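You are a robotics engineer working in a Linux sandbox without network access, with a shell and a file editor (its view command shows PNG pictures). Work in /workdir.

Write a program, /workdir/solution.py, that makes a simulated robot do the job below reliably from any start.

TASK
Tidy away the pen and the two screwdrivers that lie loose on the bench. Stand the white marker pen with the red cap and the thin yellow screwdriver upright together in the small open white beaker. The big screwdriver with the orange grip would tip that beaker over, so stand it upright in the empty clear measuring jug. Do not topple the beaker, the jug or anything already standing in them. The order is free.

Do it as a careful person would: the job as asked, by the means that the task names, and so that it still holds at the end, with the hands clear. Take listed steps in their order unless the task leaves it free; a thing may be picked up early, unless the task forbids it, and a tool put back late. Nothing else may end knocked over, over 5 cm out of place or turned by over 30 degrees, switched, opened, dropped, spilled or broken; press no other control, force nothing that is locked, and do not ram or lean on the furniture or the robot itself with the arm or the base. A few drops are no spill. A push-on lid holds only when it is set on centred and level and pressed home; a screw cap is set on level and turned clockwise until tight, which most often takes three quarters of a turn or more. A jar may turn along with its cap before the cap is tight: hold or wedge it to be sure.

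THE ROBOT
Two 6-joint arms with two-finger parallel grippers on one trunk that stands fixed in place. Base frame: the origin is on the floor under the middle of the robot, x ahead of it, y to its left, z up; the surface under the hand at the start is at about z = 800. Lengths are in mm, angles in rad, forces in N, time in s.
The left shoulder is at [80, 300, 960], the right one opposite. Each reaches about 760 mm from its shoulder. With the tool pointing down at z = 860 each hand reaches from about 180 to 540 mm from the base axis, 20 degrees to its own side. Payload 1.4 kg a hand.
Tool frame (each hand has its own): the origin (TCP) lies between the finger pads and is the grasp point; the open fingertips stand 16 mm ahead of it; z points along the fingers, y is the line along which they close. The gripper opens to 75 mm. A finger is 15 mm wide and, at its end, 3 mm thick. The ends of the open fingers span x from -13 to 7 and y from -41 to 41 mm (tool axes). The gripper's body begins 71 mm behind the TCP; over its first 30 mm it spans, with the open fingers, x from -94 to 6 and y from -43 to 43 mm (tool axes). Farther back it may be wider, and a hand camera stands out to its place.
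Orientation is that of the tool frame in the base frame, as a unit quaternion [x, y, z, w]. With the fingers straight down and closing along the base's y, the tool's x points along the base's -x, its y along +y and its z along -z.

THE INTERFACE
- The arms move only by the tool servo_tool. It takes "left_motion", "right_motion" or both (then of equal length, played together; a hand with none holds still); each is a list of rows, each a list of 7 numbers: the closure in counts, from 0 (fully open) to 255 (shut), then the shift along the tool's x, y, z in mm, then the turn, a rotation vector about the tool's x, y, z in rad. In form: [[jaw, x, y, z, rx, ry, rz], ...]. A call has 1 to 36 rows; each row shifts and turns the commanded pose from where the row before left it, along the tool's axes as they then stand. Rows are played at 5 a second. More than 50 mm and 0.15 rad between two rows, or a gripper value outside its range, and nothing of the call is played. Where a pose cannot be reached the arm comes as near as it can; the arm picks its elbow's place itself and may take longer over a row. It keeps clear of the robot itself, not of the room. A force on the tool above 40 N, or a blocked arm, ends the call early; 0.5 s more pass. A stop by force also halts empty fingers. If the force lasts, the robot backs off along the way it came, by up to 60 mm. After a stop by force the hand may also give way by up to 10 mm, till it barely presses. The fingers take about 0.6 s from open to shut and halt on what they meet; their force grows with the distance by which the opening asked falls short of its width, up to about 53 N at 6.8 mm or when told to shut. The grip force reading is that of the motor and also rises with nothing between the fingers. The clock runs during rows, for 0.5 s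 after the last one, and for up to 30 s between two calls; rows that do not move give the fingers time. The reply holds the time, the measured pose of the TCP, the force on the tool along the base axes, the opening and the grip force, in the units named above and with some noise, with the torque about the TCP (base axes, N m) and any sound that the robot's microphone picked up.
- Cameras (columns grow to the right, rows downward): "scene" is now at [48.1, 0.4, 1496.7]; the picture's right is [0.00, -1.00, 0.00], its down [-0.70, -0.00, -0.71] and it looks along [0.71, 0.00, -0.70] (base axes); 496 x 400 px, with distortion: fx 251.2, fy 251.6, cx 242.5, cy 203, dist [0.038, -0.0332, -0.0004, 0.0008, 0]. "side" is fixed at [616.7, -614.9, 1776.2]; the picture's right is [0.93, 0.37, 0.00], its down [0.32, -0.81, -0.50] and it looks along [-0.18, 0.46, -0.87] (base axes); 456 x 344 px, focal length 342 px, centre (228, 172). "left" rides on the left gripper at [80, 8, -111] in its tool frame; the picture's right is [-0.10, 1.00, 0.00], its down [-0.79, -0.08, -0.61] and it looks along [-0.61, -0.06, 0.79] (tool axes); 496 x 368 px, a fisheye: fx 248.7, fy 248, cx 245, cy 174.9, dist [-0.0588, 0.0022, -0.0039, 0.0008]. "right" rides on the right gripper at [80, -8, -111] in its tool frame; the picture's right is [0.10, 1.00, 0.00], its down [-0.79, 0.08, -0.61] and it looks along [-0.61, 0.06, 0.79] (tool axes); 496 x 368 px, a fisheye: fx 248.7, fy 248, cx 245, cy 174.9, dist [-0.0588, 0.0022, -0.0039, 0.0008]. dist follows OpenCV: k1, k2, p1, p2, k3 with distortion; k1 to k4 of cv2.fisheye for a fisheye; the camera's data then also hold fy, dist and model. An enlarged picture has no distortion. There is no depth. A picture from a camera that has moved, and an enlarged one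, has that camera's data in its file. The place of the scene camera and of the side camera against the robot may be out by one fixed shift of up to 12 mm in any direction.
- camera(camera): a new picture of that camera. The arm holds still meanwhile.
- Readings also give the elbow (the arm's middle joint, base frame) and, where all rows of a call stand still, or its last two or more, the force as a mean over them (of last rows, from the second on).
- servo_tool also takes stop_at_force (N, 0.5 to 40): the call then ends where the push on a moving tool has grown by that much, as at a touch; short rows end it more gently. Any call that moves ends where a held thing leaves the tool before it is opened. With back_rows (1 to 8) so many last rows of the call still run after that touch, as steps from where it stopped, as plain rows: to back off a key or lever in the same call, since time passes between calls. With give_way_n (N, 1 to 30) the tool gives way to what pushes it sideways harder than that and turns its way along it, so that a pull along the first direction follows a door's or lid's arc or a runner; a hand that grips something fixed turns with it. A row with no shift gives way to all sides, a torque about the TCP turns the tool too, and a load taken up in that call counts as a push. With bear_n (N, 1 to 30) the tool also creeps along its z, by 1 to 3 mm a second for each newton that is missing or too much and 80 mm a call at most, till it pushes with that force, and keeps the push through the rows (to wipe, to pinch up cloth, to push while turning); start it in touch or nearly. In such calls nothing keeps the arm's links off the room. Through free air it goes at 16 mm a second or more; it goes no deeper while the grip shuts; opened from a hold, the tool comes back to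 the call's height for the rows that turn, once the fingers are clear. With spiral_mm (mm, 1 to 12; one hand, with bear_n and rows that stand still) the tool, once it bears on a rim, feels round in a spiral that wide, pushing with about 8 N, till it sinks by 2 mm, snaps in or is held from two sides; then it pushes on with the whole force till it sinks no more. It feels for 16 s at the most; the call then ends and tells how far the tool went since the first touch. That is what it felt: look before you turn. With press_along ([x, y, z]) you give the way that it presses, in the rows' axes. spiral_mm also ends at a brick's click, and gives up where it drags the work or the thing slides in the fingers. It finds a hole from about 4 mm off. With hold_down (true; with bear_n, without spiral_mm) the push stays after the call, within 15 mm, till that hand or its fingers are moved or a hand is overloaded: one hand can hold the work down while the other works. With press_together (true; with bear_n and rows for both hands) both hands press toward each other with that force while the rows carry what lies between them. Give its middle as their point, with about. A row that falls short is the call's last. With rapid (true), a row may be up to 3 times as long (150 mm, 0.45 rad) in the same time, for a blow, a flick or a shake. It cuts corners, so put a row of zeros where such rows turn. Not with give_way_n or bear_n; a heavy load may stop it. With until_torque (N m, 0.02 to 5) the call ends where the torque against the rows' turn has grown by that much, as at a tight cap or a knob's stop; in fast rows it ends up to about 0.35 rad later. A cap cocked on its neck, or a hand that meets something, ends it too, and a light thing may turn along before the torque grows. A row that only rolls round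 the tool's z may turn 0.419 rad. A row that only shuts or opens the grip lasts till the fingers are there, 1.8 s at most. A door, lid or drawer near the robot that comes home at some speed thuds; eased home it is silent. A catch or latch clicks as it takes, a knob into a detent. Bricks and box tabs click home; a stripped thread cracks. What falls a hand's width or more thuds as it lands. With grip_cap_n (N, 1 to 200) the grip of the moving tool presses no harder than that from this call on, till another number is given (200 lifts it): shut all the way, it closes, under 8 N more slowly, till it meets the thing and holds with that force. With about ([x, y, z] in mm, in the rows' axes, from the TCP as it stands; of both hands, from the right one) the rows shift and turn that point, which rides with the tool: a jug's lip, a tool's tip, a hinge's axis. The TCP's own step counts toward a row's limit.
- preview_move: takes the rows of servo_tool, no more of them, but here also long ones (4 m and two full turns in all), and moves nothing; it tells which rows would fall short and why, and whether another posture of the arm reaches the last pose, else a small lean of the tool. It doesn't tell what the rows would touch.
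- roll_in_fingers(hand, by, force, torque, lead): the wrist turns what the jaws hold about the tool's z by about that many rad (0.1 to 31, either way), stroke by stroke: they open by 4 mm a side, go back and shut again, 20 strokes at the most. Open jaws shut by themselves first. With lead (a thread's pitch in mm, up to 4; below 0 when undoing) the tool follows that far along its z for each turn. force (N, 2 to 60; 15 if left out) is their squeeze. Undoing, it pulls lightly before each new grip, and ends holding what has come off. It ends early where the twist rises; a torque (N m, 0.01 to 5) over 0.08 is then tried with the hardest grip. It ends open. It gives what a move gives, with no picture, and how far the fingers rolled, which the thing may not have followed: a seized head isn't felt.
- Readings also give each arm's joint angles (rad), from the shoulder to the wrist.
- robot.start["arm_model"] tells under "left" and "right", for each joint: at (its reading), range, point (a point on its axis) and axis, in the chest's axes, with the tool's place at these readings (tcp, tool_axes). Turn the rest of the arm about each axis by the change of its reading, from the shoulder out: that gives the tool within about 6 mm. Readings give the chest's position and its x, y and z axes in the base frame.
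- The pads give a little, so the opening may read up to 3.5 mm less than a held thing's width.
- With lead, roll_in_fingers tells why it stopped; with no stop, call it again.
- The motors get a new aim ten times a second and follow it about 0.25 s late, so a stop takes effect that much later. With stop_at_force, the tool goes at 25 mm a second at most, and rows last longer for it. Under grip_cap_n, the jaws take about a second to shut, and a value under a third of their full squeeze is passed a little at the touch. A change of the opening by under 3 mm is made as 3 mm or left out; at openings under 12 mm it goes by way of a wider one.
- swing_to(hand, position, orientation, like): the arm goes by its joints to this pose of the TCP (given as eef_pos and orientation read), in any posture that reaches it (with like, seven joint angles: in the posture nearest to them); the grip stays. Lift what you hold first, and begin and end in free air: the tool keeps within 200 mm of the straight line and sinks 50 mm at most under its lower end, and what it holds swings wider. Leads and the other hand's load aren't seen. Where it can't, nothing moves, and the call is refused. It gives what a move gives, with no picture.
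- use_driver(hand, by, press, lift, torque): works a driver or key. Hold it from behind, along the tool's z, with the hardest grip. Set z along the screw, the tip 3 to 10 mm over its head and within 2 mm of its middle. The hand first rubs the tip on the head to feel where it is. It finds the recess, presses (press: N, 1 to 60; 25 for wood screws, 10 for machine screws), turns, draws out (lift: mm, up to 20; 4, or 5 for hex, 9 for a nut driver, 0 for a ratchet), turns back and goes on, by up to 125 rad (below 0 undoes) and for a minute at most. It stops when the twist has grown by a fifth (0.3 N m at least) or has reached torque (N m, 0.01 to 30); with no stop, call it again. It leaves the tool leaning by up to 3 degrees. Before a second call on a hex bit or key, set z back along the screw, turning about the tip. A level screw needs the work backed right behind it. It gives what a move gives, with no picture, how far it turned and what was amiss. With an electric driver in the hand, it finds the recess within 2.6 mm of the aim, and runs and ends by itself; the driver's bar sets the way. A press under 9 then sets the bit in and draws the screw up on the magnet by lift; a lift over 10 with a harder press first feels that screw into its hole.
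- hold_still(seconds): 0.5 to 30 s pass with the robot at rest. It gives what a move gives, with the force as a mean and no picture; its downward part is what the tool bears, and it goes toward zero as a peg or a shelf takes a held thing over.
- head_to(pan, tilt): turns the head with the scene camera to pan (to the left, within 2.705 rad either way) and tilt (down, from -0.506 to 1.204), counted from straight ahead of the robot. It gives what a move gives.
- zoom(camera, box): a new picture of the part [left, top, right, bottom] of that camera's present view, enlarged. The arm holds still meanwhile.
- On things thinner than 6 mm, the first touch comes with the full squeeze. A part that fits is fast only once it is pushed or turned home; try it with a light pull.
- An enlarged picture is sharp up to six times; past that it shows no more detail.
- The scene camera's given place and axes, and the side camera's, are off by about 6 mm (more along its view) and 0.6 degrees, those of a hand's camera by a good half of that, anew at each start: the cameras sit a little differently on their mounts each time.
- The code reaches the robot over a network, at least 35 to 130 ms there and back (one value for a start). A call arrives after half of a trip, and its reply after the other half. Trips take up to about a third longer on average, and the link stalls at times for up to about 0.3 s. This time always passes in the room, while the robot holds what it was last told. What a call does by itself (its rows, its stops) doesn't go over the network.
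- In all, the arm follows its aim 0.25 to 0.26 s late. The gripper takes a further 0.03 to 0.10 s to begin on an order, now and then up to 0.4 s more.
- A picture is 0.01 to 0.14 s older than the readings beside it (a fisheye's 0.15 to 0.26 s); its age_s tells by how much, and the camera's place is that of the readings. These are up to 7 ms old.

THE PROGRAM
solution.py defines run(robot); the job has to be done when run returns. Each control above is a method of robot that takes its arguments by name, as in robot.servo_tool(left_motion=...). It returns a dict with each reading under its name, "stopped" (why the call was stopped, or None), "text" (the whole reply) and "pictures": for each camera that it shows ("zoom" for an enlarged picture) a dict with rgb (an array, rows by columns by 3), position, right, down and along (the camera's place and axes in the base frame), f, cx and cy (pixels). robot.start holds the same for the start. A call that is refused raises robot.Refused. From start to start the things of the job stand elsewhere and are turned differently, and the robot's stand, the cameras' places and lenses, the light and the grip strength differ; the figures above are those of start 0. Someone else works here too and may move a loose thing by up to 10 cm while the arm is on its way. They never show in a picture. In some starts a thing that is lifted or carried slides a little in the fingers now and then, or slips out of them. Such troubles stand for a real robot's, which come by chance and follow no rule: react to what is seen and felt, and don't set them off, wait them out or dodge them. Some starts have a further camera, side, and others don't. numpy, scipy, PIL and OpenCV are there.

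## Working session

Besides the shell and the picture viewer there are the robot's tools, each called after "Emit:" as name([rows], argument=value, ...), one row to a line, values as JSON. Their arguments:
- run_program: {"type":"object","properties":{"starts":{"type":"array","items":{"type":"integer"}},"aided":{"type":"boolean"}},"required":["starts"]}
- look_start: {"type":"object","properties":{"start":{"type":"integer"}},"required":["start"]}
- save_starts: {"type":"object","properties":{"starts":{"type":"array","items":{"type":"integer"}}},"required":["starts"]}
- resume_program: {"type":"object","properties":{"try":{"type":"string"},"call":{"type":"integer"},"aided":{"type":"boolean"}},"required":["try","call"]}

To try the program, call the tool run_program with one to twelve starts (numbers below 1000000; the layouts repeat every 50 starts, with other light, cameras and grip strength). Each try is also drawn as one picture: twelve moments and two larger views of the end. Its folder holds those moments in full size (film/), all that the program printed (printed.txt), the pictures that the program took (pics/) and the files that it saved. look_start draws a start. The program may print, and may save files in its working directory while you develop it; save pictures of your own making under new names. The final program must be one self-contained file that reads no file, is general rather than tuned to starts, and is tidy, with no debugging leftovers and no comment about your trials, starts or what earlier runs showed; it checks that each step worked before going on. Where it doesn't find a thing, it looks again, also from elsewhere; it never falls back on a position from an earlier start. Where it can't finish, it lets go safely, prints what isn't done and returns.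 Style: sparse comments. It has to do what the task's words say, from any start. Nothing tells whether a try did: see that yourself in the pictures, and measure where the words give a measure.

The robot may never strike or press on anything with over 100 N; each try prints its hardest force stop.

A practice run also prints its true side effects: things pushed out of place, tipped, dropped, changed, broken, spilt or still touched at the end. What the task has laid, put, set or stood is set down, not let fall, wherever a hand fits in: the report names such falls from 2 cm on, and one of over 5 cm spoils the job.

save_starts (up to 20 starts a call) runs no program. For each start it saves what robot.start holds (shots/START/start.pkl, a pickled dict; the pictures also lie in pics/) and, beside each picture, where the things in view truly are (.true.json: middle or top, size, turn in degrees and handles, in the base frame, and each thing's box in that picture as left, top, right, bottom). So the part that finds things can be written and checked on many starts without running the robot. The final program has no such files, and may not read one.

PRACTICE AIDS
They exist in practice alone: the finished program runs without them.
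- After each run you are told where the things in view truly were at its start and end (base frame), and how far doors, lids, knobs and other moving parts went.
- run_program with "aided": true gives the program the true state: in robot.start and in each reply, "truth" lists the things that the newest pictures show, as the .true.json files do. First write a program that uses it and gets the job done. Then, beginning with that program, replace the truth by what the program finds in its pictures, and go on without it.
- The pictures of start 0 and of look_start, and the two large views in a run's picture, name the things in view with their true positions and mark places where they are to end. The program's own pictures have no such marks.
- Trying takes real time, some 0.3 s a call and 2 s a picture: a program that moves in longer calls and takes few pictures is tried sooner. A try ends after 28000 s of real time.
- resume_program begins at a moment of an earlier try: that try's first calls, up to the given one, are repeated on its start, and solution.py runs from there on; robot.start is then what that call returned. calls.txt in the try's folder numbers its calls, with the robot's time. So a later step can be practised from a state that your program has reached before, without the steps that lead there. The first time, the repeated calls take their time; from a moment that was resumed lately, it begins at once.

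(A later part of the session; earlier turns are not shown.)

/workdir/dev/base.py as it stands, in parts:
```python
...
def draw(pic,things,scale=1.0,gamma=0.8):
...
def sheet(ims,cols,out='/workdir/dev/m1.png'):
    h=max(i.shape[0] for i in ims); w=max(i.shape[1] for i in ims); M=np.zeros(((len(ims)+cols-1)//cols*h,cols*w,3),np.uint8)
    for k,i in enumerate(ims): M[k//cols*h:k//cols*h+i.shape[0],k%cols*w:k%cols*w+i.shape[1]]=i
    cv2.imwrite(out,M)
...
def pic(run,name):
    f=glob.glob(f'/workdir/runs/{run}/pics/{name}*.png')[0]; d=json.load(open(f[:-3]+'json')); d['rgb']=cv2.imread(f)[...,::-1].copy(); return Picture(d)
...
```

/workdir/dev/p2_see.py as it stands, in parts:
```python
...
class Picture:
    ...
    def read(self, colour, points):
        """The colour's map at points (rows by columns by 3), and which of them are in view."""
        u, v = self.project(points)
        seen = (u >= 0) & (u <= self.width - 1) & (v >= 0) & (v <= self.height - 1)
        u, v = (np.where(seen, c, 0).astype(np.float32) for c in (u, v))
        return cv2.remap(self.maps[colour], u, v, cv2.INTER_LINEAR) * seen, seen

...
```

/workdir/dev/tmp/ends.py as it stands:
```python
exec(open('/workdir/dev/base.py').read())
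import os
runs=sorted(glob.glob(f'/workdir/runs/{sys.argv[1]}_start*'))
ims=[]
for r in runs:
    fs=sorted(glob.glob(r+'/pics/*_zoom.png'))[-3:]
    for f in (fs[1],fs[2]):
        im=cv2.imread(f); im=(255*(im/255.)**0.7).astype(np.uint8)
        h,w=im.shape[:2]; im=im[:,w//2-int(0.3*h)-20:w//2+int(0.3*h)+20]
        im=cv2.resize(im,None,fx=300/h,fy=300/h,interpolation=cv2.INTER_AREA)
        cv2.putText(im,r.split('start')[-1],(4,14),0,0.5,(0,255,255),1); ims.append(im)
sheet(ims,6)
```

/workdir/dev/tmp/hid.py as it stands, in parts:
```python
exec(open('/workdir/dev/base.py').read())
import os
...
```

Emit:
run_program(starts=[2127,2147,2145,2100,2104,2108,2112,2116,2120,2124,2128,2132], aided=false)

```text
start 2127: the program ran to its end; ended at 416 s after 380 calls; force stops 0; side effects: none; picture: runs/038_start2127/film.png
truly, at the start (base frame, mm): marker pen middle [615.0, 317.0, 809.0], turned -100.0 degrees; concentrate beaker middle [639.0, -7.0, 834.0], turned -34.0 degrees; precision driver middle [460.0, 193.0, 805.0], turned -20.0 degrees; cross screwdriver middle [525.0, -333.0, 815.0], turned -71.0 degrees; measuring jug middle [493.0, -47.0, 872.0], turned -68.0 degrees; meter probe middle [672.0, -288.0, 805.0], turned -90.0 degrees; meter probe middle [702.0, -288.0, 805.0], turned -90.0 degrees; probe lead middle [672.0, -145.0, 815.0]; servo motor middle [695.0, 435.0, 813.0], turned -55.0 degrees; lithium cell middle [730.0, -380.0, 812.0], turned -90.0 degrees; probe lead middle [743.0, -249.0, 809.0]; lithium cell middle [730.0, -414.0, 812.0], turned -90.0 degrees; cell tray middle [730.0, -415.0, 805.0], turned -90.0 degrees; multimeter dial middle [727.0, -150.0, 839.0], turned to 0.0 degrees (shut 0.0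, open 120.0); lithium cell middle [730.0, -448.0, 812.0], turned -90.0 degrees; multimeter middle [739.0, -150.0, 820.0], turned -90.0 degrees
truly, at the end (base frame, mm): marker pen middle [654.0, -18.0, 872.0], turned -55.0 degrees; concentrate beaker middle [646.0, -10.0, 834.0], turned -34.0 degrees; precision driver middle [652.0, -1.0, 863.0], turned -133.0 degrees; cross screwdriver middle [517.0, -48.0, 905.0], turned 159.0 degrees; measuring jug middle [493.0, -47.0, 872.0], turned -68.0 degrees
truly, parts that move: multimeter dial turns from 0 (shut) to 120 (open) degrees: 0 at the start, 0 to 0 on the way, 0 at the end; left robot wheel turns from 0 (shut) to 360 (open) degrees: -0 at the start, -0 to -0 on the way, -0 at the end; vice screw turns from 0 (shut) to 1800 (open) degrees: 0 at the start, 0 to 0 on the way, 0 at the end; vice jaw slides from 0 (shut) to 30 (open) mm: 0 at the start, 0 to 0 on the way, 0 at the end; robot power switch slides from 0 (shut) to 8 (open) mm: -0 at the start, -0 to -0 on the way, -0 at the end; test motor disc turns from 0 (shut) to 360 (open) degrees: -0 at the start, -0 to -0 on the way, -0 at the end
Setback: the left arm was held up: stopped in row 7 (left hand): the held thing left the tool; the commanded pose is now the measured one.
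Done: the pen and the thin screwdriver stand in the beaker, the big screwdriver in the jug.

start 2147: the program ran to its end; ended at 361 s after 319 calls; force stops 0; side effects: none; picture: runs/038_start2147/film.png
truly, at the start (base frame, mm): marker pen middle [572.0, 371.0, 809.0], turned 144.0 degrees; concentrate beaker middle [615.0, 58.0, 834.0], turned 117.0 degrees; precision driver middle [537.0, 190.0, 805.0], turned -69.0 degrees; cross screwdriver middle [466.0, -242.0, 815.0], turned 128.0 degrees; measuring jug middle [472.0, -12.0, 872.0], turned 0.0 degrees; meter probe middle [672.0, -288.0, 805.0], turned -90.0 degrees; meter probe middle [702.0, -288.0, 805.0], turned -90.0 degrees; probe lead middle [672.0, -145.0, 815.0]; lithium cell middle [730.0, -380.0, 812.0], turned -90.0 degrees; probe lead middle [743.0, -249.0, 809.0]; lithium cell middle [730.0, -414.0, 812.0], turned -90.0 degrees; cell tray middle [730.0, -415.0, 805.0], turned -90.0 degrees; multimeter dial middle [727.0, -150.0, 839.0], turned to 0.0 degrees (shut 0.0, open 120.0); lithium cell middle [730.0, -448.0, 812.0], turned -90.0 degrees; multimeter middle [739.0, -150.0, 820.0], turned -90.0 degrees; board brush middle [720.0, -515.0, 817.0], turned -10.0 degrees
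truly, at the end (base frame, mm): marker pen middle [627.0, 45.0, 872.0], turned -69.0 degrees; concentrate beaker middle [623.0, 56.0, 834.0], turned 116.0 degrees; precision driver middle [634.0, 62.0, 863.0], turned -171.0 degrees; cross screwdriver middle [487.0, -7.0, 905.0], turned 173.0 degrees; measuring jug middle [472.0, -12.0, 872.0], turned 0.0 degrees
truly, parts that move: multimeter dial turns from 0 (shut) to 120 (open) degrees: 0 at the start, 0 to 0 on the way, 0 at the end; vice screw turns from 0 (shut) to 1800 (open) degrees: 0 at the start, 0 to 0 on the way, 0 at the end; vice jaw slides from 0 (shut) to 30 (open) mm: 0 at the start, 0 to 0 on the way, 0 at the end; left robot wheel turns from 0 (shut) to 360 (open) degrees: -0 at the start, -0 to -0 on the way, -0 at the end; robot power switch slides from 0 (shut) to 8 (open) mm: -0 at the start, -0 to -0 on the way, -0 at the end; test motor disc turns from 0 (shut) to 360 (open) degrees: -0 at the start, -0 to -0 on the way, -0 at the end
Done: the pen and the thin screwdriver stand in the beaker, the big screwdriver in the jug.

start 2145: the program ran to its end; ended at 502 s after 469 calls; force stops 0; side effects: none; picture: runs/038_start2145/film.png
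truly, at the start (base frame, mm): marker pen middle [688.0, 286.0, 809.0], turned -88.0 degrees; concentrate beaker middle [693.0, 106.0, 834.0], turned 1.0 degrees; precision driver middle [531.0, 286.0, 805.0], turned 33.0 degrees; cross screwdriver middle [564.0, -337.0, 815.0], turned 159.0 degrees; measuring jug middle [520.0, 41.0, 872.0], turned -86.0 degrees; meter probe middle [722.0, -238.0, 805.0], turned -90.0 degrees; meter probe middle [752.0, -238.0, 805.0], turned -90.0 degrees; lithium cell middle [780.0, -330.0, 812.0], turned -90.0 degrees; probe lead middle [722.0, -95.0, 815.0]; lithium cell middle [780.0, -364.0, 812.0], turned -90.0 degrees; cell tray middle [780.0, -365.0, 805.0], turned -90.0 degrees; servo motor middle [745.0, 485.0, 813.0], turned -55.0 degrees; lithium cell middle [780.0, -398.0, 812.0], turned -90.0 degrees; board brush middle [770.0, -465.0, 817.0], turned -10.0 degrees; probe lead middle [793.0, -199.0, 809.0]; multimeter dial middle [777.0, -100.0, 839.0], turned to 0.0 degrees (shut 0.0, open 120.0)
truly, at the end (base frame, mm): marker pen middle [708.0, 97.0, 872.0], turned -49.0 degrees; concentrate beaker middle [699.0, 105.0, 834.0], turned 1.0 degrees; precision driver middle [691.0, 115.0, 863.0], turned -79.0 degrees; cross screwdriver middle [547.0, 46.0, 905.0], turned 150.0 degrees; measuring jug middle [520.0, 41.0, 872.0], turned -86.0 degrees
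truly, parts that move: multimeter dial turns from 0 (shut) to 120 (open) degrees: 0 at the start, 0 to 0 on the way, 0 at the end; left robot wheel turns from 0 (shut) to 360 (open) degrees: -0 at the start, -0 to -0 on the way, -0 at the end; vice screw turns from 0 (shut) to 1800 (open) degrees: 0 at the start, 0 to 0 on the way, 0 at the end; vice jaw slides from 0 (shut) to 30 (open) mm: 0 at the start, 0 to 0 on the way, 0 at the end; robot power switch slides from 0 (shut) to 8 (open) mm: -0 at the start, -0 to -0 on the way, -0 at the end; test motor disc turns from 0 (shut) to 360 (open) degrees: -0 at the start, -0 to -0 on the way, -0 at the end
Done: the pen and the thin screwdriver stand in the beaker, the big screwdriver in the jug.

start 2100: the program ran to its end; ended at 387 s after 349 calls; force stops 0; side effects: none; picture: runs/038_start2100/film.png
truly, at the start (base frame, mm): marker pen middle [589.0, 260.0, 809.0], turned -103.0 degrees; concentrate beaker middle [645.0, 91.0, 834.0], turned -92.0 degrees; precision driver middle [536.0, 125.0, 805.0], turned -159.0 degrees; cross screwdriver middle [509.0, -405.0, 815.0], turned 81.0 degrees; measuring jug middle [528.0, -94.0, 872.0], turned 78.0 degrees; meter probe middle [672.0, -338.0, 805.0], turned -90.0 degrees; probe lead middle [672.0, -195.0, 815.0]; meter probe middle [702.0, -338.0, 805.0], turned -90.0 degrees; servo motor middle [695.0, 385.0, 813.0], turned -55.0 degrees; multimeter dial middle [727.0, -200.0, 839.0], turned to 0.0 degrees (shut 0.0, open 120.0); probe lead middle [743.0, -299.0, 809.0]; vice screw middle [720.0, 451.0, 822.0], turned to 0.0 degrees (shut 0.0, open 1800.0); multimeter middle [739.0, -200.0, 820.0], turned -90.0 degrees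; lithium cell middle [730.0, -430.0, 812.0], turned -90.0 degrees; lithium cell middle [730.0, -464.0, 812.0], turned -90.0 degrees; vice jaw middle [720.0, 493.0, 826.0], slid to 0.0 (shut 0.0, open 30.0)
truly, at the end (base frame, mm): marker pen middle [661.0, 81.0, 870.0], turned -65.0 degrees; concentrate beaker middle [653.0, 90.0, 834.0], turned -94.0 degrees; precision driver middle [655.0, 102.0, 863.0], turned -129.0 degrees; cross screwdriver middle [555.0, -109.0, 906.0], turned -167.0 degrees; measuring jug middle [528.0, -94.0, 872.0], turned 78.0 degrees
truly, parts that move: multimeter dial turns from 0 (shut) to 120 (open) degrees: 0 at the start, 0 to 0 on the way, 0 at the end; vice screw turns from 0 (shut) to 1800 (open) degrees: 0 at the start, 0 to 0 on the way, 0 at the end; vice jaw slides from 0 (shut) to 30 (open) mm: 0 at the start, 0 to 0 on the way, 0 at the end; left robot wheel turns from 0 (shut) to 360 (open) degrees: -0 at the start, -0 to -0 on the way, -0 at the end; robot power switch slides from 0 (shut) to 8 (open) mm: -0 at the start, -0 to -0 on the way, -0 at the end
Done: the pen and the thin screwdriver stand in the beaker, the big screwdriver in the jug.

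start 2104: the program ran to its end; ended at 441 s after 423 calls; force stops 0; side effects: none; picture: runs/038_start2104/film.png
truly, at the start (base frame, mm): marker pen middle [477.0, 366.0, 809.0], turned 163.0 degrees; concentrate beaker middle [426.0, 60.0, 834.0], turned 101.0 degrees; precision driver middle [533.0, 183.0, 805.0], turned 78.0 degrees; cross screwdriver middle [433.0, -448.0, 815.0], turned 140.0 degrees; measuring jug middle [428.0, -101.0, 872.0], turned 45.0 degrees; meter probe middle [622.0, -338.0, 805.0], turned -90.0 degrees; probe lead middle [622.0, -195.0, 815.0]; meter probe middle [652.0, -338.0, 805.0], turned -90.0 degrees; multimeter dial middle [677.0, -200.0, 839.0], turned to 0.0 degrees (shut 0.0, open 120.0); probe lead middle [693.0, -299.0, 809.0]; multimeter middle [689.0, -200.0, 820.0], turned -90.0 degrees; lithium cell middle [680.0, -430.0, 812.0], turned -90.0 degrees; lithium cell middle [680.0, -464.0, 812.0], turned -90.0 degrees; cell tray middle [680.0, -465.0, 805.0], turned -90.0 degrees; vice jaw middle [670.0, 493.0, 826.0], slid to 0.0 (shut 0.0, open 30.0); board vice middle [670.0, 520.0, 820.0], turned -90.0 degrees
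truly, at the end (base frame, mm): marker pen middle [428.0, 40.0, 871.0], turned 48.0 degrees; concentrate beaker middle [431.0, 52.0, 834.0], turned 98.0 degrees; precision driver middle [442.0, 59.0, 863.0], turned -170.0 degrees; cross screwdriver middle [447.0, -108.0, 905.0], turned 177.0 degrees; measuring jug middle [428.0, -101.0, 872.0], turned 45.0 degrees; screen cloth middle [477.0, 853.0, 801.0], its own corners [[361.0, 962.0, 801.0], [367.0, 744.0, 802.0], [587.0, 749.0, 801.0], [581.0, 967.0, 801.0]], 100% lying open
truly, parts that move: multimeter dial turns from 0 (shut) to 120 (open) degrees: 0 at the start, 0 to 0 on the way, 0 at the end; vice jaw slides from 0 (shut) to 30 (open) mm: 0 at the start, 0 to 0 on the way, 0 at the end; test motor disc turns from 0 (shut) to 360 (open) degrees: -0 at the start, -0 to -0 on the way, -0 at the end; vice screw turns from 0 (shut) to 1800 (open) degrees: 0 at the start, 0 to 0 on the way, 0 at the end; left robot wheel turns from 0 (shut) to 360 (open) degrees: -0 at the start, -0 to -0 on the way, -0 at the end; charge button slides from 0 (shut) to 3 (open) mm: -0 at the start, -0 to -0 on the way, -0 at the end
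Done: the pen and the thin screwdriver stand in the beaker, the big screwdriver in the jug.

start 2108: the program ran to its end; ended at 486 s after 424 calls; force stops 0; side effects: none; picture: runs/038_start2108/film.png
truly, at the start (base frame, mm): marker pen middle [646.0, 206.0, 809.0], turned 99.0 degrees; concentrate beaker middle [503.0, 60.0, 834.0], turned 71.0 degrees; precision driver middle [477.0, 215.0, 805.0], turned 174.0 degrees; cross screwdriver middle [565.0, -334.0, 815.0], turned -51.0 degrees; measuring jug middle [530.0, -122.0, 872.0], turned 8.0 degrees; meter probe middle [672.0, -338.0, 805.0], turned -90.0 degrees; probe lead middle [672.0, -195.0, 815.0]; meter probe middle [702.0, -338.0, 805.0], turned -90.0 degrees; servo motor middle [695.0, 385.0, 813.0], turned -55.0 degrees; multimeter dial middle [727.0, -200.0, 839.0], turned to 0.0 degrees (shut 0.0, open 120.0); probe lead middle [743.0, -299.0, 809.0]; multimeter middle [739.0, -200.0, 820.0], turned -90.0 degrees; vice screw middle [720.0, 451.0, 822.0], turned to 0.0 degrees (shut 0.0, open 1800.0); lithium cell middle [730.0, -430.0, 812.0], turned -90.0 degrees; lithium cell middle [730.0, -464.0, 812.0], turned -90.0 degrees; cell tray middle [730.0, -465.0, 805.0], turned -90.0 degrees
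truly, at the end (base frame, mm): marker pen middle [501.0, 43.0, 870.0], turned -128.0 degrees; concentrate beaker middle [508.0, 54.0, 834.0], turned 71.0 degrees; precision driver middle [516.0, 64.0, 864.0], turned -162.0 degrees; cross screwdriver middle [546.0, -127.0, 905.0], turned -162.0 degrees; measuring jug middle [530.0, -122.0, 872.0], turned 8.0 degrees
truly, parts that move: multimeter dial turns from 0 (shut) to 120 (open) degrees: 0 at the start, 0 to 0 on the way, 0 at the end; vice screw turns from 0 (shut) to 1800 (open) degrees: 0 at the start, 0 to 0 on the way, 0 at the end; left robot wheel turns from 0 (shut) to 360 (open) degrees: -0 at the start, -0 to -0 on the way, -0 at the end; vice jaw slides from 0 (shut) to 30 (open) mm: 0 at the start, 0 to 0 on the way, 0 at the end; robot power switch slides from 0 (shut) to 8 (open) mm: -0 at the start, -0 to -0 on the way, -0 at the end; test motor disc turns from 0 (shut) to 360 (open) degrees: -0 at the start, -0 to -0 on the way, -0 at the end
Setback: the left arm was held up: stopped in row 7 (left hand): the held thing left the tool; the commanded pose is now the measured one.
Done: the pen and the thin screwdriver stand in the beaker, the big screwdriver in the jug.

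start 2112: the program ran to its end; ended at 381 s after 328 calls; force stops 0; side effects: none; picture: runs/038_start2112/film.png
truly, at the start (base frame, mm): marker pen middle [612.0, 263.0, 809.0], turned 75.0 degrees; concentrate beaker middle [534.0, 55.0, 834.0], turned -164.0 degrees; precision driver middle [471.0, 263.0, 805.0], turned -21.0 degrees; cross screwdriver middle [492.0, -377.0, 815.0], turned 57.0 degrees; measuring jug middle [524.0, -112.0, 872.0], turned 63.0 degrees; meter probe middle [672.0, -338.0, 805.0], turned -90.0 degrees; probe lead middle [672.0, -195.0, 815.0]; meter probe middle [702.0, -338.0, 805.0], turned -90.0 degrees; servo motor middle [695.0, 385.0, 813.0], turned -55.0 degrees; multimeter dial middle [727.0, -200.0, 839.0], turned to 0.0 degrees (shut 0.0, open 120.0); probe lead middle [743.0, -299.0, 809.0]; vice screw middle [720.0, 451.0, 822.0], turned to 0.0 degrees (shut 0.0, open 1800.0); lithium cell middle [730.0, -430.0, 812.0], turned -90.0 degrees; multimeter middle [739.0, -200.0, 820.0], turned -90.0 degrees; lithium cell middle [730.0, -464.0, 812.0], turned -90.0 degrees; cell tray middle [730.0, -465.0, 805.0], turned -90.0 degrees
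truly, at the end (base frame, mm): marker pen middle [541.0, 40.0, 872.0], turned 89.0 degrees; concentrate beaker middle [540.0, 52.0, 834.0], turned -165.0 degrees; precision driver middle [552.0, 55.0, 863.0], turned 167.0 degrees; cross screwdriver middle [506.0, -212.0, 905.0], turned 150.0 degrees; measuring jug middle [488.0, -188.0, 872.0], turned 63.0 degrees
truly, parts that move: multimeter dial turns from 0 (shut) to 120 (open) degrees: 0 at the start, 0 to 0 on the way, 0 at the end; vice screw turns from 0 (shut) to 1800 (open) degrees: 0 at the start, 0 to 0 on the way, 0 at the end; left robot wheel turns from 0 (shut) to 360 (open) degrees: -0 at the start, -0 to -0 on the way, -0 at the end; robot power switch slides from 0 (shut) to 8 (open) mm: -0 at the start, -0 to -0 on the way, -0 at the end; vice jaw slides from 0 (shut) to 30 (open) mm: 0 at the start, 0 to 0 on the way, 0 at the end; test motor disc turns from 0 (shut) to 360 (open) degrees: -0 at the start, -0 to -0 on the way, -0 at the end
Done: the pen and the thin screwdriver stand in the beaker, the big screwdriver in the jug.

start 2116: the program ran to its end; ended at 341 s after 308 calls; force stops 0; side effects: none; picture: runs/038_start2116/film.png
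truly, at the start (base frame, mm): marker pen middle [425.0, 347.0, 809.0], turned -114.0 degrees; concentrate beaker middle [537.0, 111.0, 834.0], turned -74.0 degrees; precision driver middle [422.0, 177.0, 805.0], turned 25.0 degrees; cross screwdriver middle [525.0, -416.0, 815.0], turned 88.0 degrees; measuring jug middle [479.0, -102.0, 872.0], turned 54.0 degrees; meter probe middle [622.0, -338.0, 805.0], turned -90.0 degrees; probe lead middle [622.0, -195.0, 815.0]; meter probe middle [652.0, -338.0, 805.0], turned -90.0 degrees; servo motor middle [645.0, 385.0, 813.0], turned -55.0 degrees; multimeter dial middle [677.0, -200.0, 839.0], turned to 0.0 degrees (shut 0.0, open 120.0); probe lead middle [693.0, -299.0, 809.0]; multimeter middle [689.0, -200.0, 820.0], turned -90.0 degrees; vice screw middle [670.0, 451.0, 822.0], turned to 0.0 degrees (shut 0.0, open 1800.0); lithium cell middle [680.0, -430.0, 812.0], turned -90.0 degrees; relay middle [715.0, 385.0, 809.0], turned -80.0 degrees; lithium cell middle [680.0, -464.0, 812.0], turned -90.0 degrees
truly, at the end (base frame, mm): marker pen middle [545.0, 93.0, 872.0], turned -85.0 degrees; concentrate beaker middle [542.0, 104.0, 834.0], turned -75.0 degrees; precision driver middle [553.0, 111.0, 863.0], turned -170.0 degrees; cross screwdriver middle [495.0, -102.0, 905.0], turned -138.0 degrees; measuring jug middle [479.0, -102.0, 872.0], turned 54.0 degrees; screen cloth middle [477.0, 853.0, 801.0], its own corners [[361.0, 962.0, 801.0], [367.0, 744.0, 802.0], [587.0, 749.0, 801.0], [581.0, 967.0, 801.0]], 100% lying open
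truly, parts that move: multimeter dial turns from 0 (shut) to 120 (open) degrees: 0 at the start, 0 to 0 on the way, 0 at the end; vice screw turns from 0 (shut) to 1800 (open) degrees: 0 at the start, 0 to 0 on the way, 0 at the end; test motor disc turns from 0 (shut) to 360 (open) degrees: -0 at the start, -0 to -0 on the way, -0 at the end; vice jaw slides from 0 (shut) to 30 (open) mm: 0 at the start, 0 to 0 on the way, 0 at the end; left robot wheel turns from 0 (shut) to 360 (open) degrees: -0 at the start, -0 to -0 on the way, -0 at the end
Done: the pen and the thin screwdriver stand in the beaker, the big screwdriver in the jug.

start 2120: the program ran to its end; ended at 322 s after 289 calls; force stops 0; side effects: none; picture: runs/038_start2120/film.png
truly, at the start (base frame, mm): marker pen middle [519.0, 409.0, 809.0], turned -87.0 degrees; concentrate beaker middle [472.0, 132.0, 834.0], turned -50.0 degrees; precision driver middle [449.0, 374.0, 805.0], turned -88.0 degrees; cross screwdriver middle [410.0, -313.0, 815.0], turned 112.0 degrees; measuring jug middle [491.0, -42.0, 872.0], turned -53.0 degrees; meter probe middle [622.0, -288.0, 805.0], turned -90.0 degrees; meter probe middle [652.0, -288.0, 805.0], turned -90.0 degrees; probe lead middle [622.0, -145.0, 815.0]; lithium cell middle [680.0, -380.0, 812.0], turned -90.0 degrees; probe lead middle [693.0, -249.0, 809.0]; lithium cell middle [680.0, -414.0, 812.0], turned -90.0 degrees; cell tray middle [680.0, -415.0, 805.0], turned -90.0 degrees; multimeter dial middle [677.0, -150.0, 839.0], turned to 0.0 degrees (shut 0.0, open 120.0); lithium cell middle [680.0, -448.0, 812.0], turned -90.0 degrees; multimeter middle [689.0, -150.0, 820.0], turned -90.0 degrees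; board brush middle [670.0, -515.0, 817.0], turned -10.0 degrees
truly, at the end (base frame, mm): marker pen middle [475.0, 117.0, 871.0], turned -66.0 degrees; concentrate beaker middle [477.0, 130.0, 834.0], turned -50.0 degrees; precision driver middle [466.0, 135.0, 863.0], turned -10.0 degrees; cross screwdriver middle [506.0, -13.0, 905.0], turned -143.0 degrees; measuring jug middle [491.0, -42.0, 872.0], turned -53.0 degrees
truly, parts that move: multimeter dial turns from 0 (shut) to 120 (open) degrees: 0 at the start, 0 to 0 on the way, 0 at the end; vice screw turns from 0 (shut) to 1800 (open) degrees: 0 at the start, 0 to 0 on the way, 0 at the end; vice jaw slides from 0 (shut) to 30 (open) mm: 0 at the start, 0 to 0 on the way, 0 at the end; left robot wheel turns from 0 (shut) to 360 (open) degrees: -0 at the start, -0 to -0 on the way, -0 at the end; robot power switch slides from 0 (shut) to 8 (open) mm: -0 at the start, -0 to -0 on the way, -0 at the end
Done: the pen and the thin screwdriver stand in the beaker, the big screwdriver in the jug.

start 2124: the program ran to its end; ended at 415 s after 356 calls; force stops 1, the hardest at 40 N; side effects: none; picture: runs/038_start2124/film.png
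truly, at the start (base frame, mm): marker pen middle [443.0, 121.0, 809.0], turned 171.0 degrees; concentrate beaker middle [446.0, 31.0, 834.0], turned -52.0 degrees; precision driver middle [340.0, 314.0, 805.0], turned -46.0 degrees; cross screwdriver middle [354.0, -470.0, 815.0], turned 127.0 degrees; measuring jug middle [381.0, -156.0, 872.0], turned 73.0 degrees; probe lead middle [572.0, -245.0, 815.0]; meter probe middle [572.0, -388.0, 805.0], turned -90.0 degrees; servo motor middle [595.0, 335.0, 813.0], turned -55.0 degrees; meter probe middle [602.0, -388.0, 805.0], turned -90.0 degrees; multimeter dial middle [627.0, -250.0, 839.0], turned to 0.0 degrees (shut 0.0, open 120.0); vice screw middle [620.0, 401.0, 822.0], turned to 0.0 degrees (shut 0.0, open 1800.0); multimeter middle [639.0, -250.0, 820.0], turned -90.0 degrees; probe lead middle [643.0, -349.0, 809.0]; vice jaw middle [620.0, 443.0, 826.0], slid to 0.0 (shut 0.0, open 30.0); relay middle [665.0, 335.0, 809.0], turned -80.0 degrees; board vice middle [620.0, 470.0, 820.0], turned -90.0 degrees
truly, at the end (base frame, mm): marker pen middle [443.0, 18.0, 870.0], turned -170.0 degrees; concentrate beaker middle [456.0, 22.0, 834.0], turned -57.0 degrees; precision driver middle [465.0, 32.0, 864.0], turned -165.0 degrees; cross screwdriver middle [404.0, -160.0, 905.0], turned -146.0 degrees; measuring jug middle [381.0, -156.0, 872.0], turned 73.0 degrees; screen cloth middle [427.0, 803.0, 801.0], its own corners [[311.0, 912.0, 801.0], [317.0, 694.0, 802.0], [537.0, 699.0, 801.0], [531.0, 917.0, 801.0]], 100% lying open; board brush middle [620.0, -615.0, 817.0], turned -10.0 degrees; meter probe middle [572.0, -388.0, 805.0], turned -90.0 degrees
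truly, parts that move: multimeter dial turns from 0 (shut) to 120 (open) degrees: 0 at the start, 0 to 0 on the way, 0 at the end; vice screw turns from 0 (shut) to 1800 (open) degrees: 0 at the start, 0 to 0 on the way, 0 at the end; vice jaw slides from 0 (shut) to 30 (open) mm: 0 at the start, 0 to 0 on the way, 0 at the end; test motor disc turns from 0 (shut) to 360 (open) degrees: -0 at the start, -0 to -0 on the way, -0 at the end; left robot wheel turns from 0 (shut) to 360 (open) degrees: -0 at the start, -0 to -0 on the way, -0 at the end
Setback: the left arm was held up: stopped in row 1 (left hand): the force on the tool passed its limit at 40 N (the readings are from after the stop); the commanded pose is now the measured one.
Done: the pen and the thin screwdriver stand in the beaker, the big screwdriver in the jug.

start 2128: the program ran to its end; ended at 326 s after 300 calls; force stops 0; side effects: none; picture: runs/038_start2128/film.png
truly, at the start (base frame, mm): marker pen middle [474.0, 253.0, 809.0], turned 2.0 degrees; concentrate beaker middle [532.0, 119.0, 834.0], turned 172.0 degrees; precision driver middle [338.0, 251.0, 805.0], turned -138.0 degrees; cross screwdriver middle [403.0, -379.0, 815.0], turned -158.0 degrees; measuring jug middle [421.0, -96.0, 872.0], turned -53.0 degrees; meter probe middle [572.0, -338.0, 805.0], turned -90.0 degrees; probe lead middle [572.0, -195.0, 815.0]; meter probe middle [602.0, -338.0, 805.0], turned -90.0 degrees; servo motor middle [595.0, 385.0, 813.0], turned -55.0 degrees; multimeter dial middle [627.0, -200.0, 839.0], turned to 0.0 degrees (shut 0.0, open 120.0); probe lead middle [643.0, -299.0, 809.0]; multimeter middle [639.0, -200.0, 820.0], turned -90.0 degrees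; vice screw middle [620.0, 451.0, 822.0], turned to 0.0 degrees (shut 0.0, open 1800.0); lithium cell middle [630.0, -430.0, 812.0], turned -90.0 degrees; relay middle [665.0, 385.0, 809.0], turned -80.0 degrees; lithium cell middle [630.0, -464.0, 812.0], turned -90.0 degrees
truly, at the end (base frame, mm): marker pen middle [536.0, 101.0, 871.0], turned -106.0 degrees; concentrate beaker middle [538.0, 114.0, 834.0], turned 172.0 degrees; precision driver middle [547.0, 122.0, 863.0], turned -165.0 degrees; cross screwdriver middle [441.0, -84.0, 905.0], turned -164.0 degrees; measuring jug middle [421.0, -96.0, 872.0], turned -53.0 degrees; screen cloth middle [427.0, 853.0, 801.0], its own corners [[311.0, 962.0, 801.0], [317.0, 744.0, 802.0], [537.0, 749.0, 801.0], [531.0, 967.0, 801.0]], 100% lying open; vice jaw middle [620.0, 493.0, 826.0], slid to 0.0 (shut 0.0, open 30.0)
truly, parts that move: multimeter dial turns from 0 (shut) to 120 (open) degrees: 0 at the start, 0 to 0 on the way, 0 at the end; vice screw turns from 0 (shut) to 1800 (open) degrees: 0 at the start, 0 to 0 on the way, 0 at the end; test motor disc turns from 0 (shut) to 360 (open) degrees: -0 at the start, -0 to -0 on the way, -0 at the end; left robot wheel turns from 0 (shut) to 360 (open) degrees: -0 at the start, -0 to -0 on the way, -0 at the end; vice jaw slides from 0 (shut) to 30 (open) mm: 0 at the start, 0 to 0 on the way, 0 at the end; robot power switch slides from 0 (shut) to 8 (open) mm: -0 at the start, -0 to -0 on the way, -0 at the end
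Done: the pen and the thin screwdriver stand in the beaker, the big screwdriver in the jug.

start 2132: the program ran to its end; ended at 322 s after 288 calls; force stops 0; side effects: none; picture: runs/038_start2132/film.png
truly, at the start (base frame, mm): marker pen middle [553.0, 163.0, 809.0], turned -79.0 degrees; concentrate beaker middle [468.0, 35.0, 834.0], turned 73.0 degrees; precision driver middle [465.0, 221.0, 805.0], turned -115.0 degrees; cross screwdriver middle [419.0, -400.0, 815.0], turned -48.0 degrees; measuring jug middle [459.0, -96.0, 872.0], turned -173.0 degrees; probe lead middle [622.0, -245.0, 815.0]; meter probe middle [622.0, -388.0, 805.0], turned -90.0 degrees; servo motor middle [645.0, 335.0, 813.0], turned -55.0 degrees; meter probe middle [652.0, -388.0, 805.0], turned -90.0 degrees; multimeter dial middle [677.0, -250.0, 839.0], turned to 0.0 degrees (shut 0.0, open 120.0); vice screw middle [670.0, 401.0, 822.0], turned to 0.0 degrees (shut 0.0, open 1800.0); multimeter middle [689.0, -250.0, 820.0], turned -90.0 degrees; probe lead middle [693.0, -349.0, 809.0]; vice jaw middle [670.0, 443.0, 826.0], slid to 0.0 (shut 0.0, open 30.0); relay middle [715.0, 335.0, 809.0], turned -80.0 degrees; board vice middle [670.0, 470.0, 820.0], turned -90.0 degrees
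truly, at the end (base frame, mm): marker pen middle [480.0, 20.0, 872.0], turned 110.0 degrees; concentrate beaker middle [473.0, 31.0, 834.0], turned 72.0 degrees; precision driver middle [469.0, 43.0, 864.0], turned -104.0 degrees; cross screwdriver middle [478.0, -64.0, 904.0], turned -90.0 degrees; measuring jug middle [460.0, -96.0, 872.0], turned -173.0 degrees; screen cloth middle [477.0, 803.0, 801.0], its own corners [[361.0, 912.0, 801.0], [367.0, 694.0, 802.0], [587.0, 699.0, 801.0], [581.0, 917.0, 801.0]], 100% lying open
truly, parts that move: multimeter dial turns from 0 (shut) to 120 (open) degrees: 0 at the start, 0 to 0 on the way, 0 at the end; vice screw turns from 0 (shut) to 1800 (open) degrees: 0 at the start, 0 to 0 on the way, 0 at the end; vice jaw slides from 0 (shut) to 30 (open) mm: 0 at the start, 0 to 0 on the way, 0 at the end; test motor disc turns from 0 (shut) to 360 (open) degrees: -0 at the start, -0 to -0 on the way, -0 at the end; left robot wheel turns from 0 (shut) to 360 (open) degrees: -0 at the start, -0 to -0 on the way, -0 at the end; robot power switch slides from 0 (shut) to 8 (open) mm: -0 at the start, -0 to -0 on the way, -0 at the end; wake key slides from 0 (shut) to 0 (open) mm: -0 at the start, -0 to -0 on the way, -0 at the end
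Setback: the big screwdriver is not where it was.
Done: the pen and the thin screwdriver stand in the beaker, the big screwdriver in the jug.
```

```bash
cd /workdir/dev; python tmp/ends.py 038; cp m1.png m2.png; R=038_start2124; ls /workdir/runs/$R/pics | grep png | tr '\n' ' ' | sed 's/.png//g; s/_zoom/z/g' | cut -c1-900; echo; awk '$4!="servo_tool"{printf "%s:%s:%s ", $1,$2,substr($4,1,1)}' /workdir/runs/$R/calls.txt | cut -c1-1100; echo;  R=038_start2112; ls /workdir/runs/$R/pics | grep png | tr '\n' ' ' | sed 's/.png//g; s/_zoom/z/g' | cut -c1-900
```

```text
000_left 000_right 000_scene 000_side 010_scene 011z 012z 013z 014z 015z 016z 017z 022_left 025_left 028z 029z 040_left 045_left 050_left 067z 069z 070z 071z 072z 073z 074z 081_left 084_left 087z 097_left 102_left 103z 110_right 111z 113_left 114z 115_right 116z 118z 119_right 120z 127z 128_right 129z 132z 133_right 134z 141z 142_right 143z 146z 147_right 149z 160z 161z 162z 163z 164z 165z 166z 170_left 178_left 180z 181z 192_left 198z 199z 200z 201z 202z 203z 204z 209_left 211z 212z 223_left 227_left 228z 229z 236_right 237z 239_left 240z 241_right 242z 244z 245_right 246z 249z 250_right 251z 256z 258_right 259z 263z 264_right 265z 269z 270_right 271z 275z 276_right 277z 290z 291z 292z 293z 294z 295z 296z 300_right 307_right 310z 311z 319_right 323_right 324z 325z 332_left 333z 335_right 336z 337_left 338z 341z 342_left 343z 351z 352_left 353z 356z 357_left 358z 365z 366_left 367z 375z 

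7:14.0:h 8:14.1:c 9:14.2:z 10:14.4:z 11:14.8:z 12:15.3:z 13:15.9:z 14:16.7:z 15:18.4:z 19:35.0:c 22:37.4:c 24:39.0:z 25:39.2:z 35:47.7:c 39:52.3:c 43:58.8:c 57:77.5:z 58:77.7:z 59:78.1:z 60:78.6:z 61:79.1:z 62:79.7:z 63:80.8:z 68:94.5:c 71:96.6:c 73:97.9:z 82:105.8:c 86:110.3:c 87:110.5:z 92:127.6:c 93:127.8:z 95:128.8:c 96:129.1:z 97:129.3:c 98:129.4:z 100:131.3:z 101:131.5:c 102:131.7:z 108:136.8:z 109:136.9:c 110:137.1:z 113:139.4:z 114:139.6:c 115:139.8:z 121:145.3:z 122:145.5:c 123:145.7:z 126:148.4:z 127:148.6:c 128:148.8:z 137:172.8:z 138:172.9:z 139:173.3:z 140:173.8:z 141:174.1:z 142:174.9:z 143:176.3:z 146:183.5:c 154:189.9:c 156:191.1:z 157:191.3:z 167:199.8:c 172:209.6:z 173:209.7:z 174:210.2:z 175:210.6:z 176:210.8:z 177:211.6:z 178:213.1:z 182:221.0:c 184:222.3:z 185:222.6:z 195:231.0:c 199:236.0:c 200:236.2:z 201:236.5:z 206:259.2:c 207:259.3:z 209:260.4:c 210:260.6:z 211:260.8:c 212:261.0:z 214:264.1:z 215:264.3:c 216:264.5:z 219:266.7:z 220:266.9:c 221:267.0:z 226:271.9:z 227:272.1:c 228:272.2:z 232:275.8:z 233:276.0:c 234:276.2:z 238:279.3:z 239:279.5:c 240:279.6:z 

000_left 000_right 000_scene 000_side 010_scene 011z 012z 013z 014z 015z 016z 017z 025_left 031_left 033z 034z 044_left 048_left 049z 051z 058_right 059z 061_left 062z 063_right 064z 066z 067_right 068z 077z 079_right 080z 087z 088_right 089z 093z 094_right 095z 108z 109z 110z 111z 112z 113z 114z 119_left 123_left 125z 126z 135_left 140_left 144_left 159z 160z 161z 162z 163z 164z 165z 171_left 176_left 178z 179z 191_left 196_left 197z 198z 204_right 205z 207_left 208z 209_right 210z 213z 214_right 215z 218z 219_right 220z 228z 229_right 230z 238z 239_right 240z 243z 244_right 245z 256z 257z 258z 259z 260z 261z 262z 266_right 270_right 273z 274z 283_right 287_right 288z 289z 297_left 298z 300_right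 301z 303_left 304z 306z 307_left 308z 316z 317_left 318z 325z 326_left 327z 337z 338_left 339z 342z 343_left 344z 357z 358z 359z 360z 361z 362z 364z 
```

View /workdir/dev/m2.png

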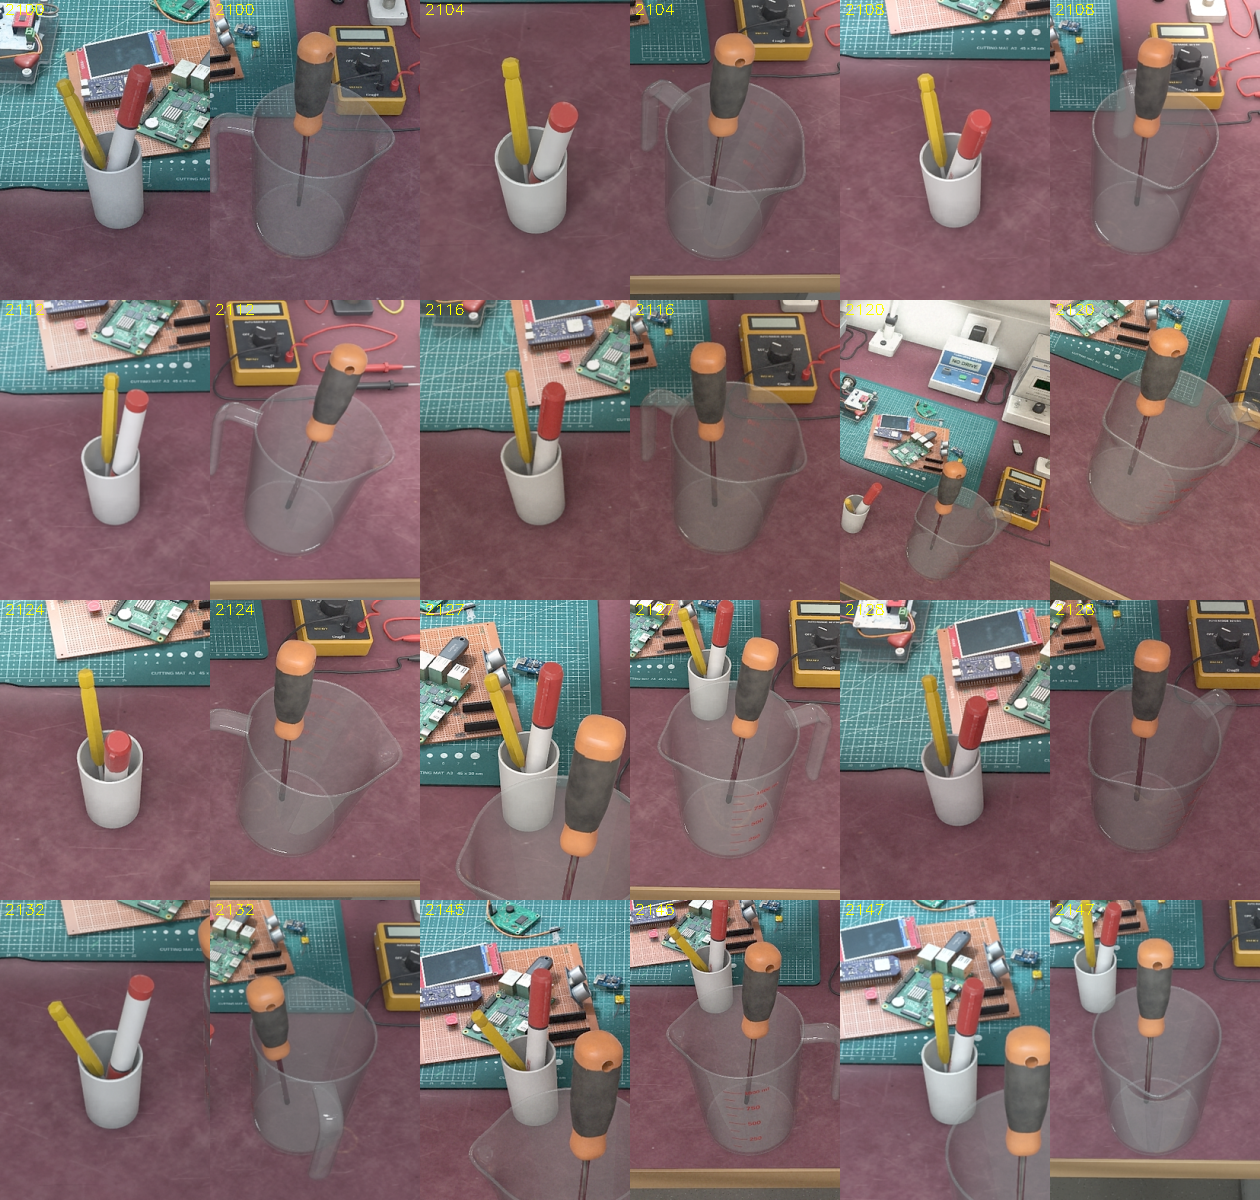

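```bash
cd /workdir/dev; sed -n 155,173p /workdir/runs/038_start2124/calls.txt | awk '{printf "%s:%s:%s ", $1,$2,$4}'; echo; python - <<'E'
exec(open('/workdir/dev/base.py').read())
ims=[]
for R,ns in (('038_start2124','160,178,192,198'),('038_start2112','012,109,160,257')):
    for n in ns.split(','):
        p=pic(R,n); im=draw(p,[],0.62,0.6); cv2.putText(im,R[-4:]+' '+n,(4,14),0,0.5,(0,255,255),1); ims.append(im)
sheet(ims,4)
E
```

```text
155:190.9:servo_tool 156:191.1:zoom 157:191.3:zoom 158:192.4:servo_tool 159:193.4:servo_tool 160:194.5:servo_tool 161:195.3:servo_tool 162:196.2:servo_tool 163:197.1:servo_tool 164:197.9:servo_tool 165:198.8:servo_tool 166:199.7:servo_tool 167:199.8:camera 168:200.8:servo_tool 169:202.3:servo_tool 170:205.1:servo_tool 171:209.4:servo_tool 172:209.6:zoom 173:209.7:zoom 
```

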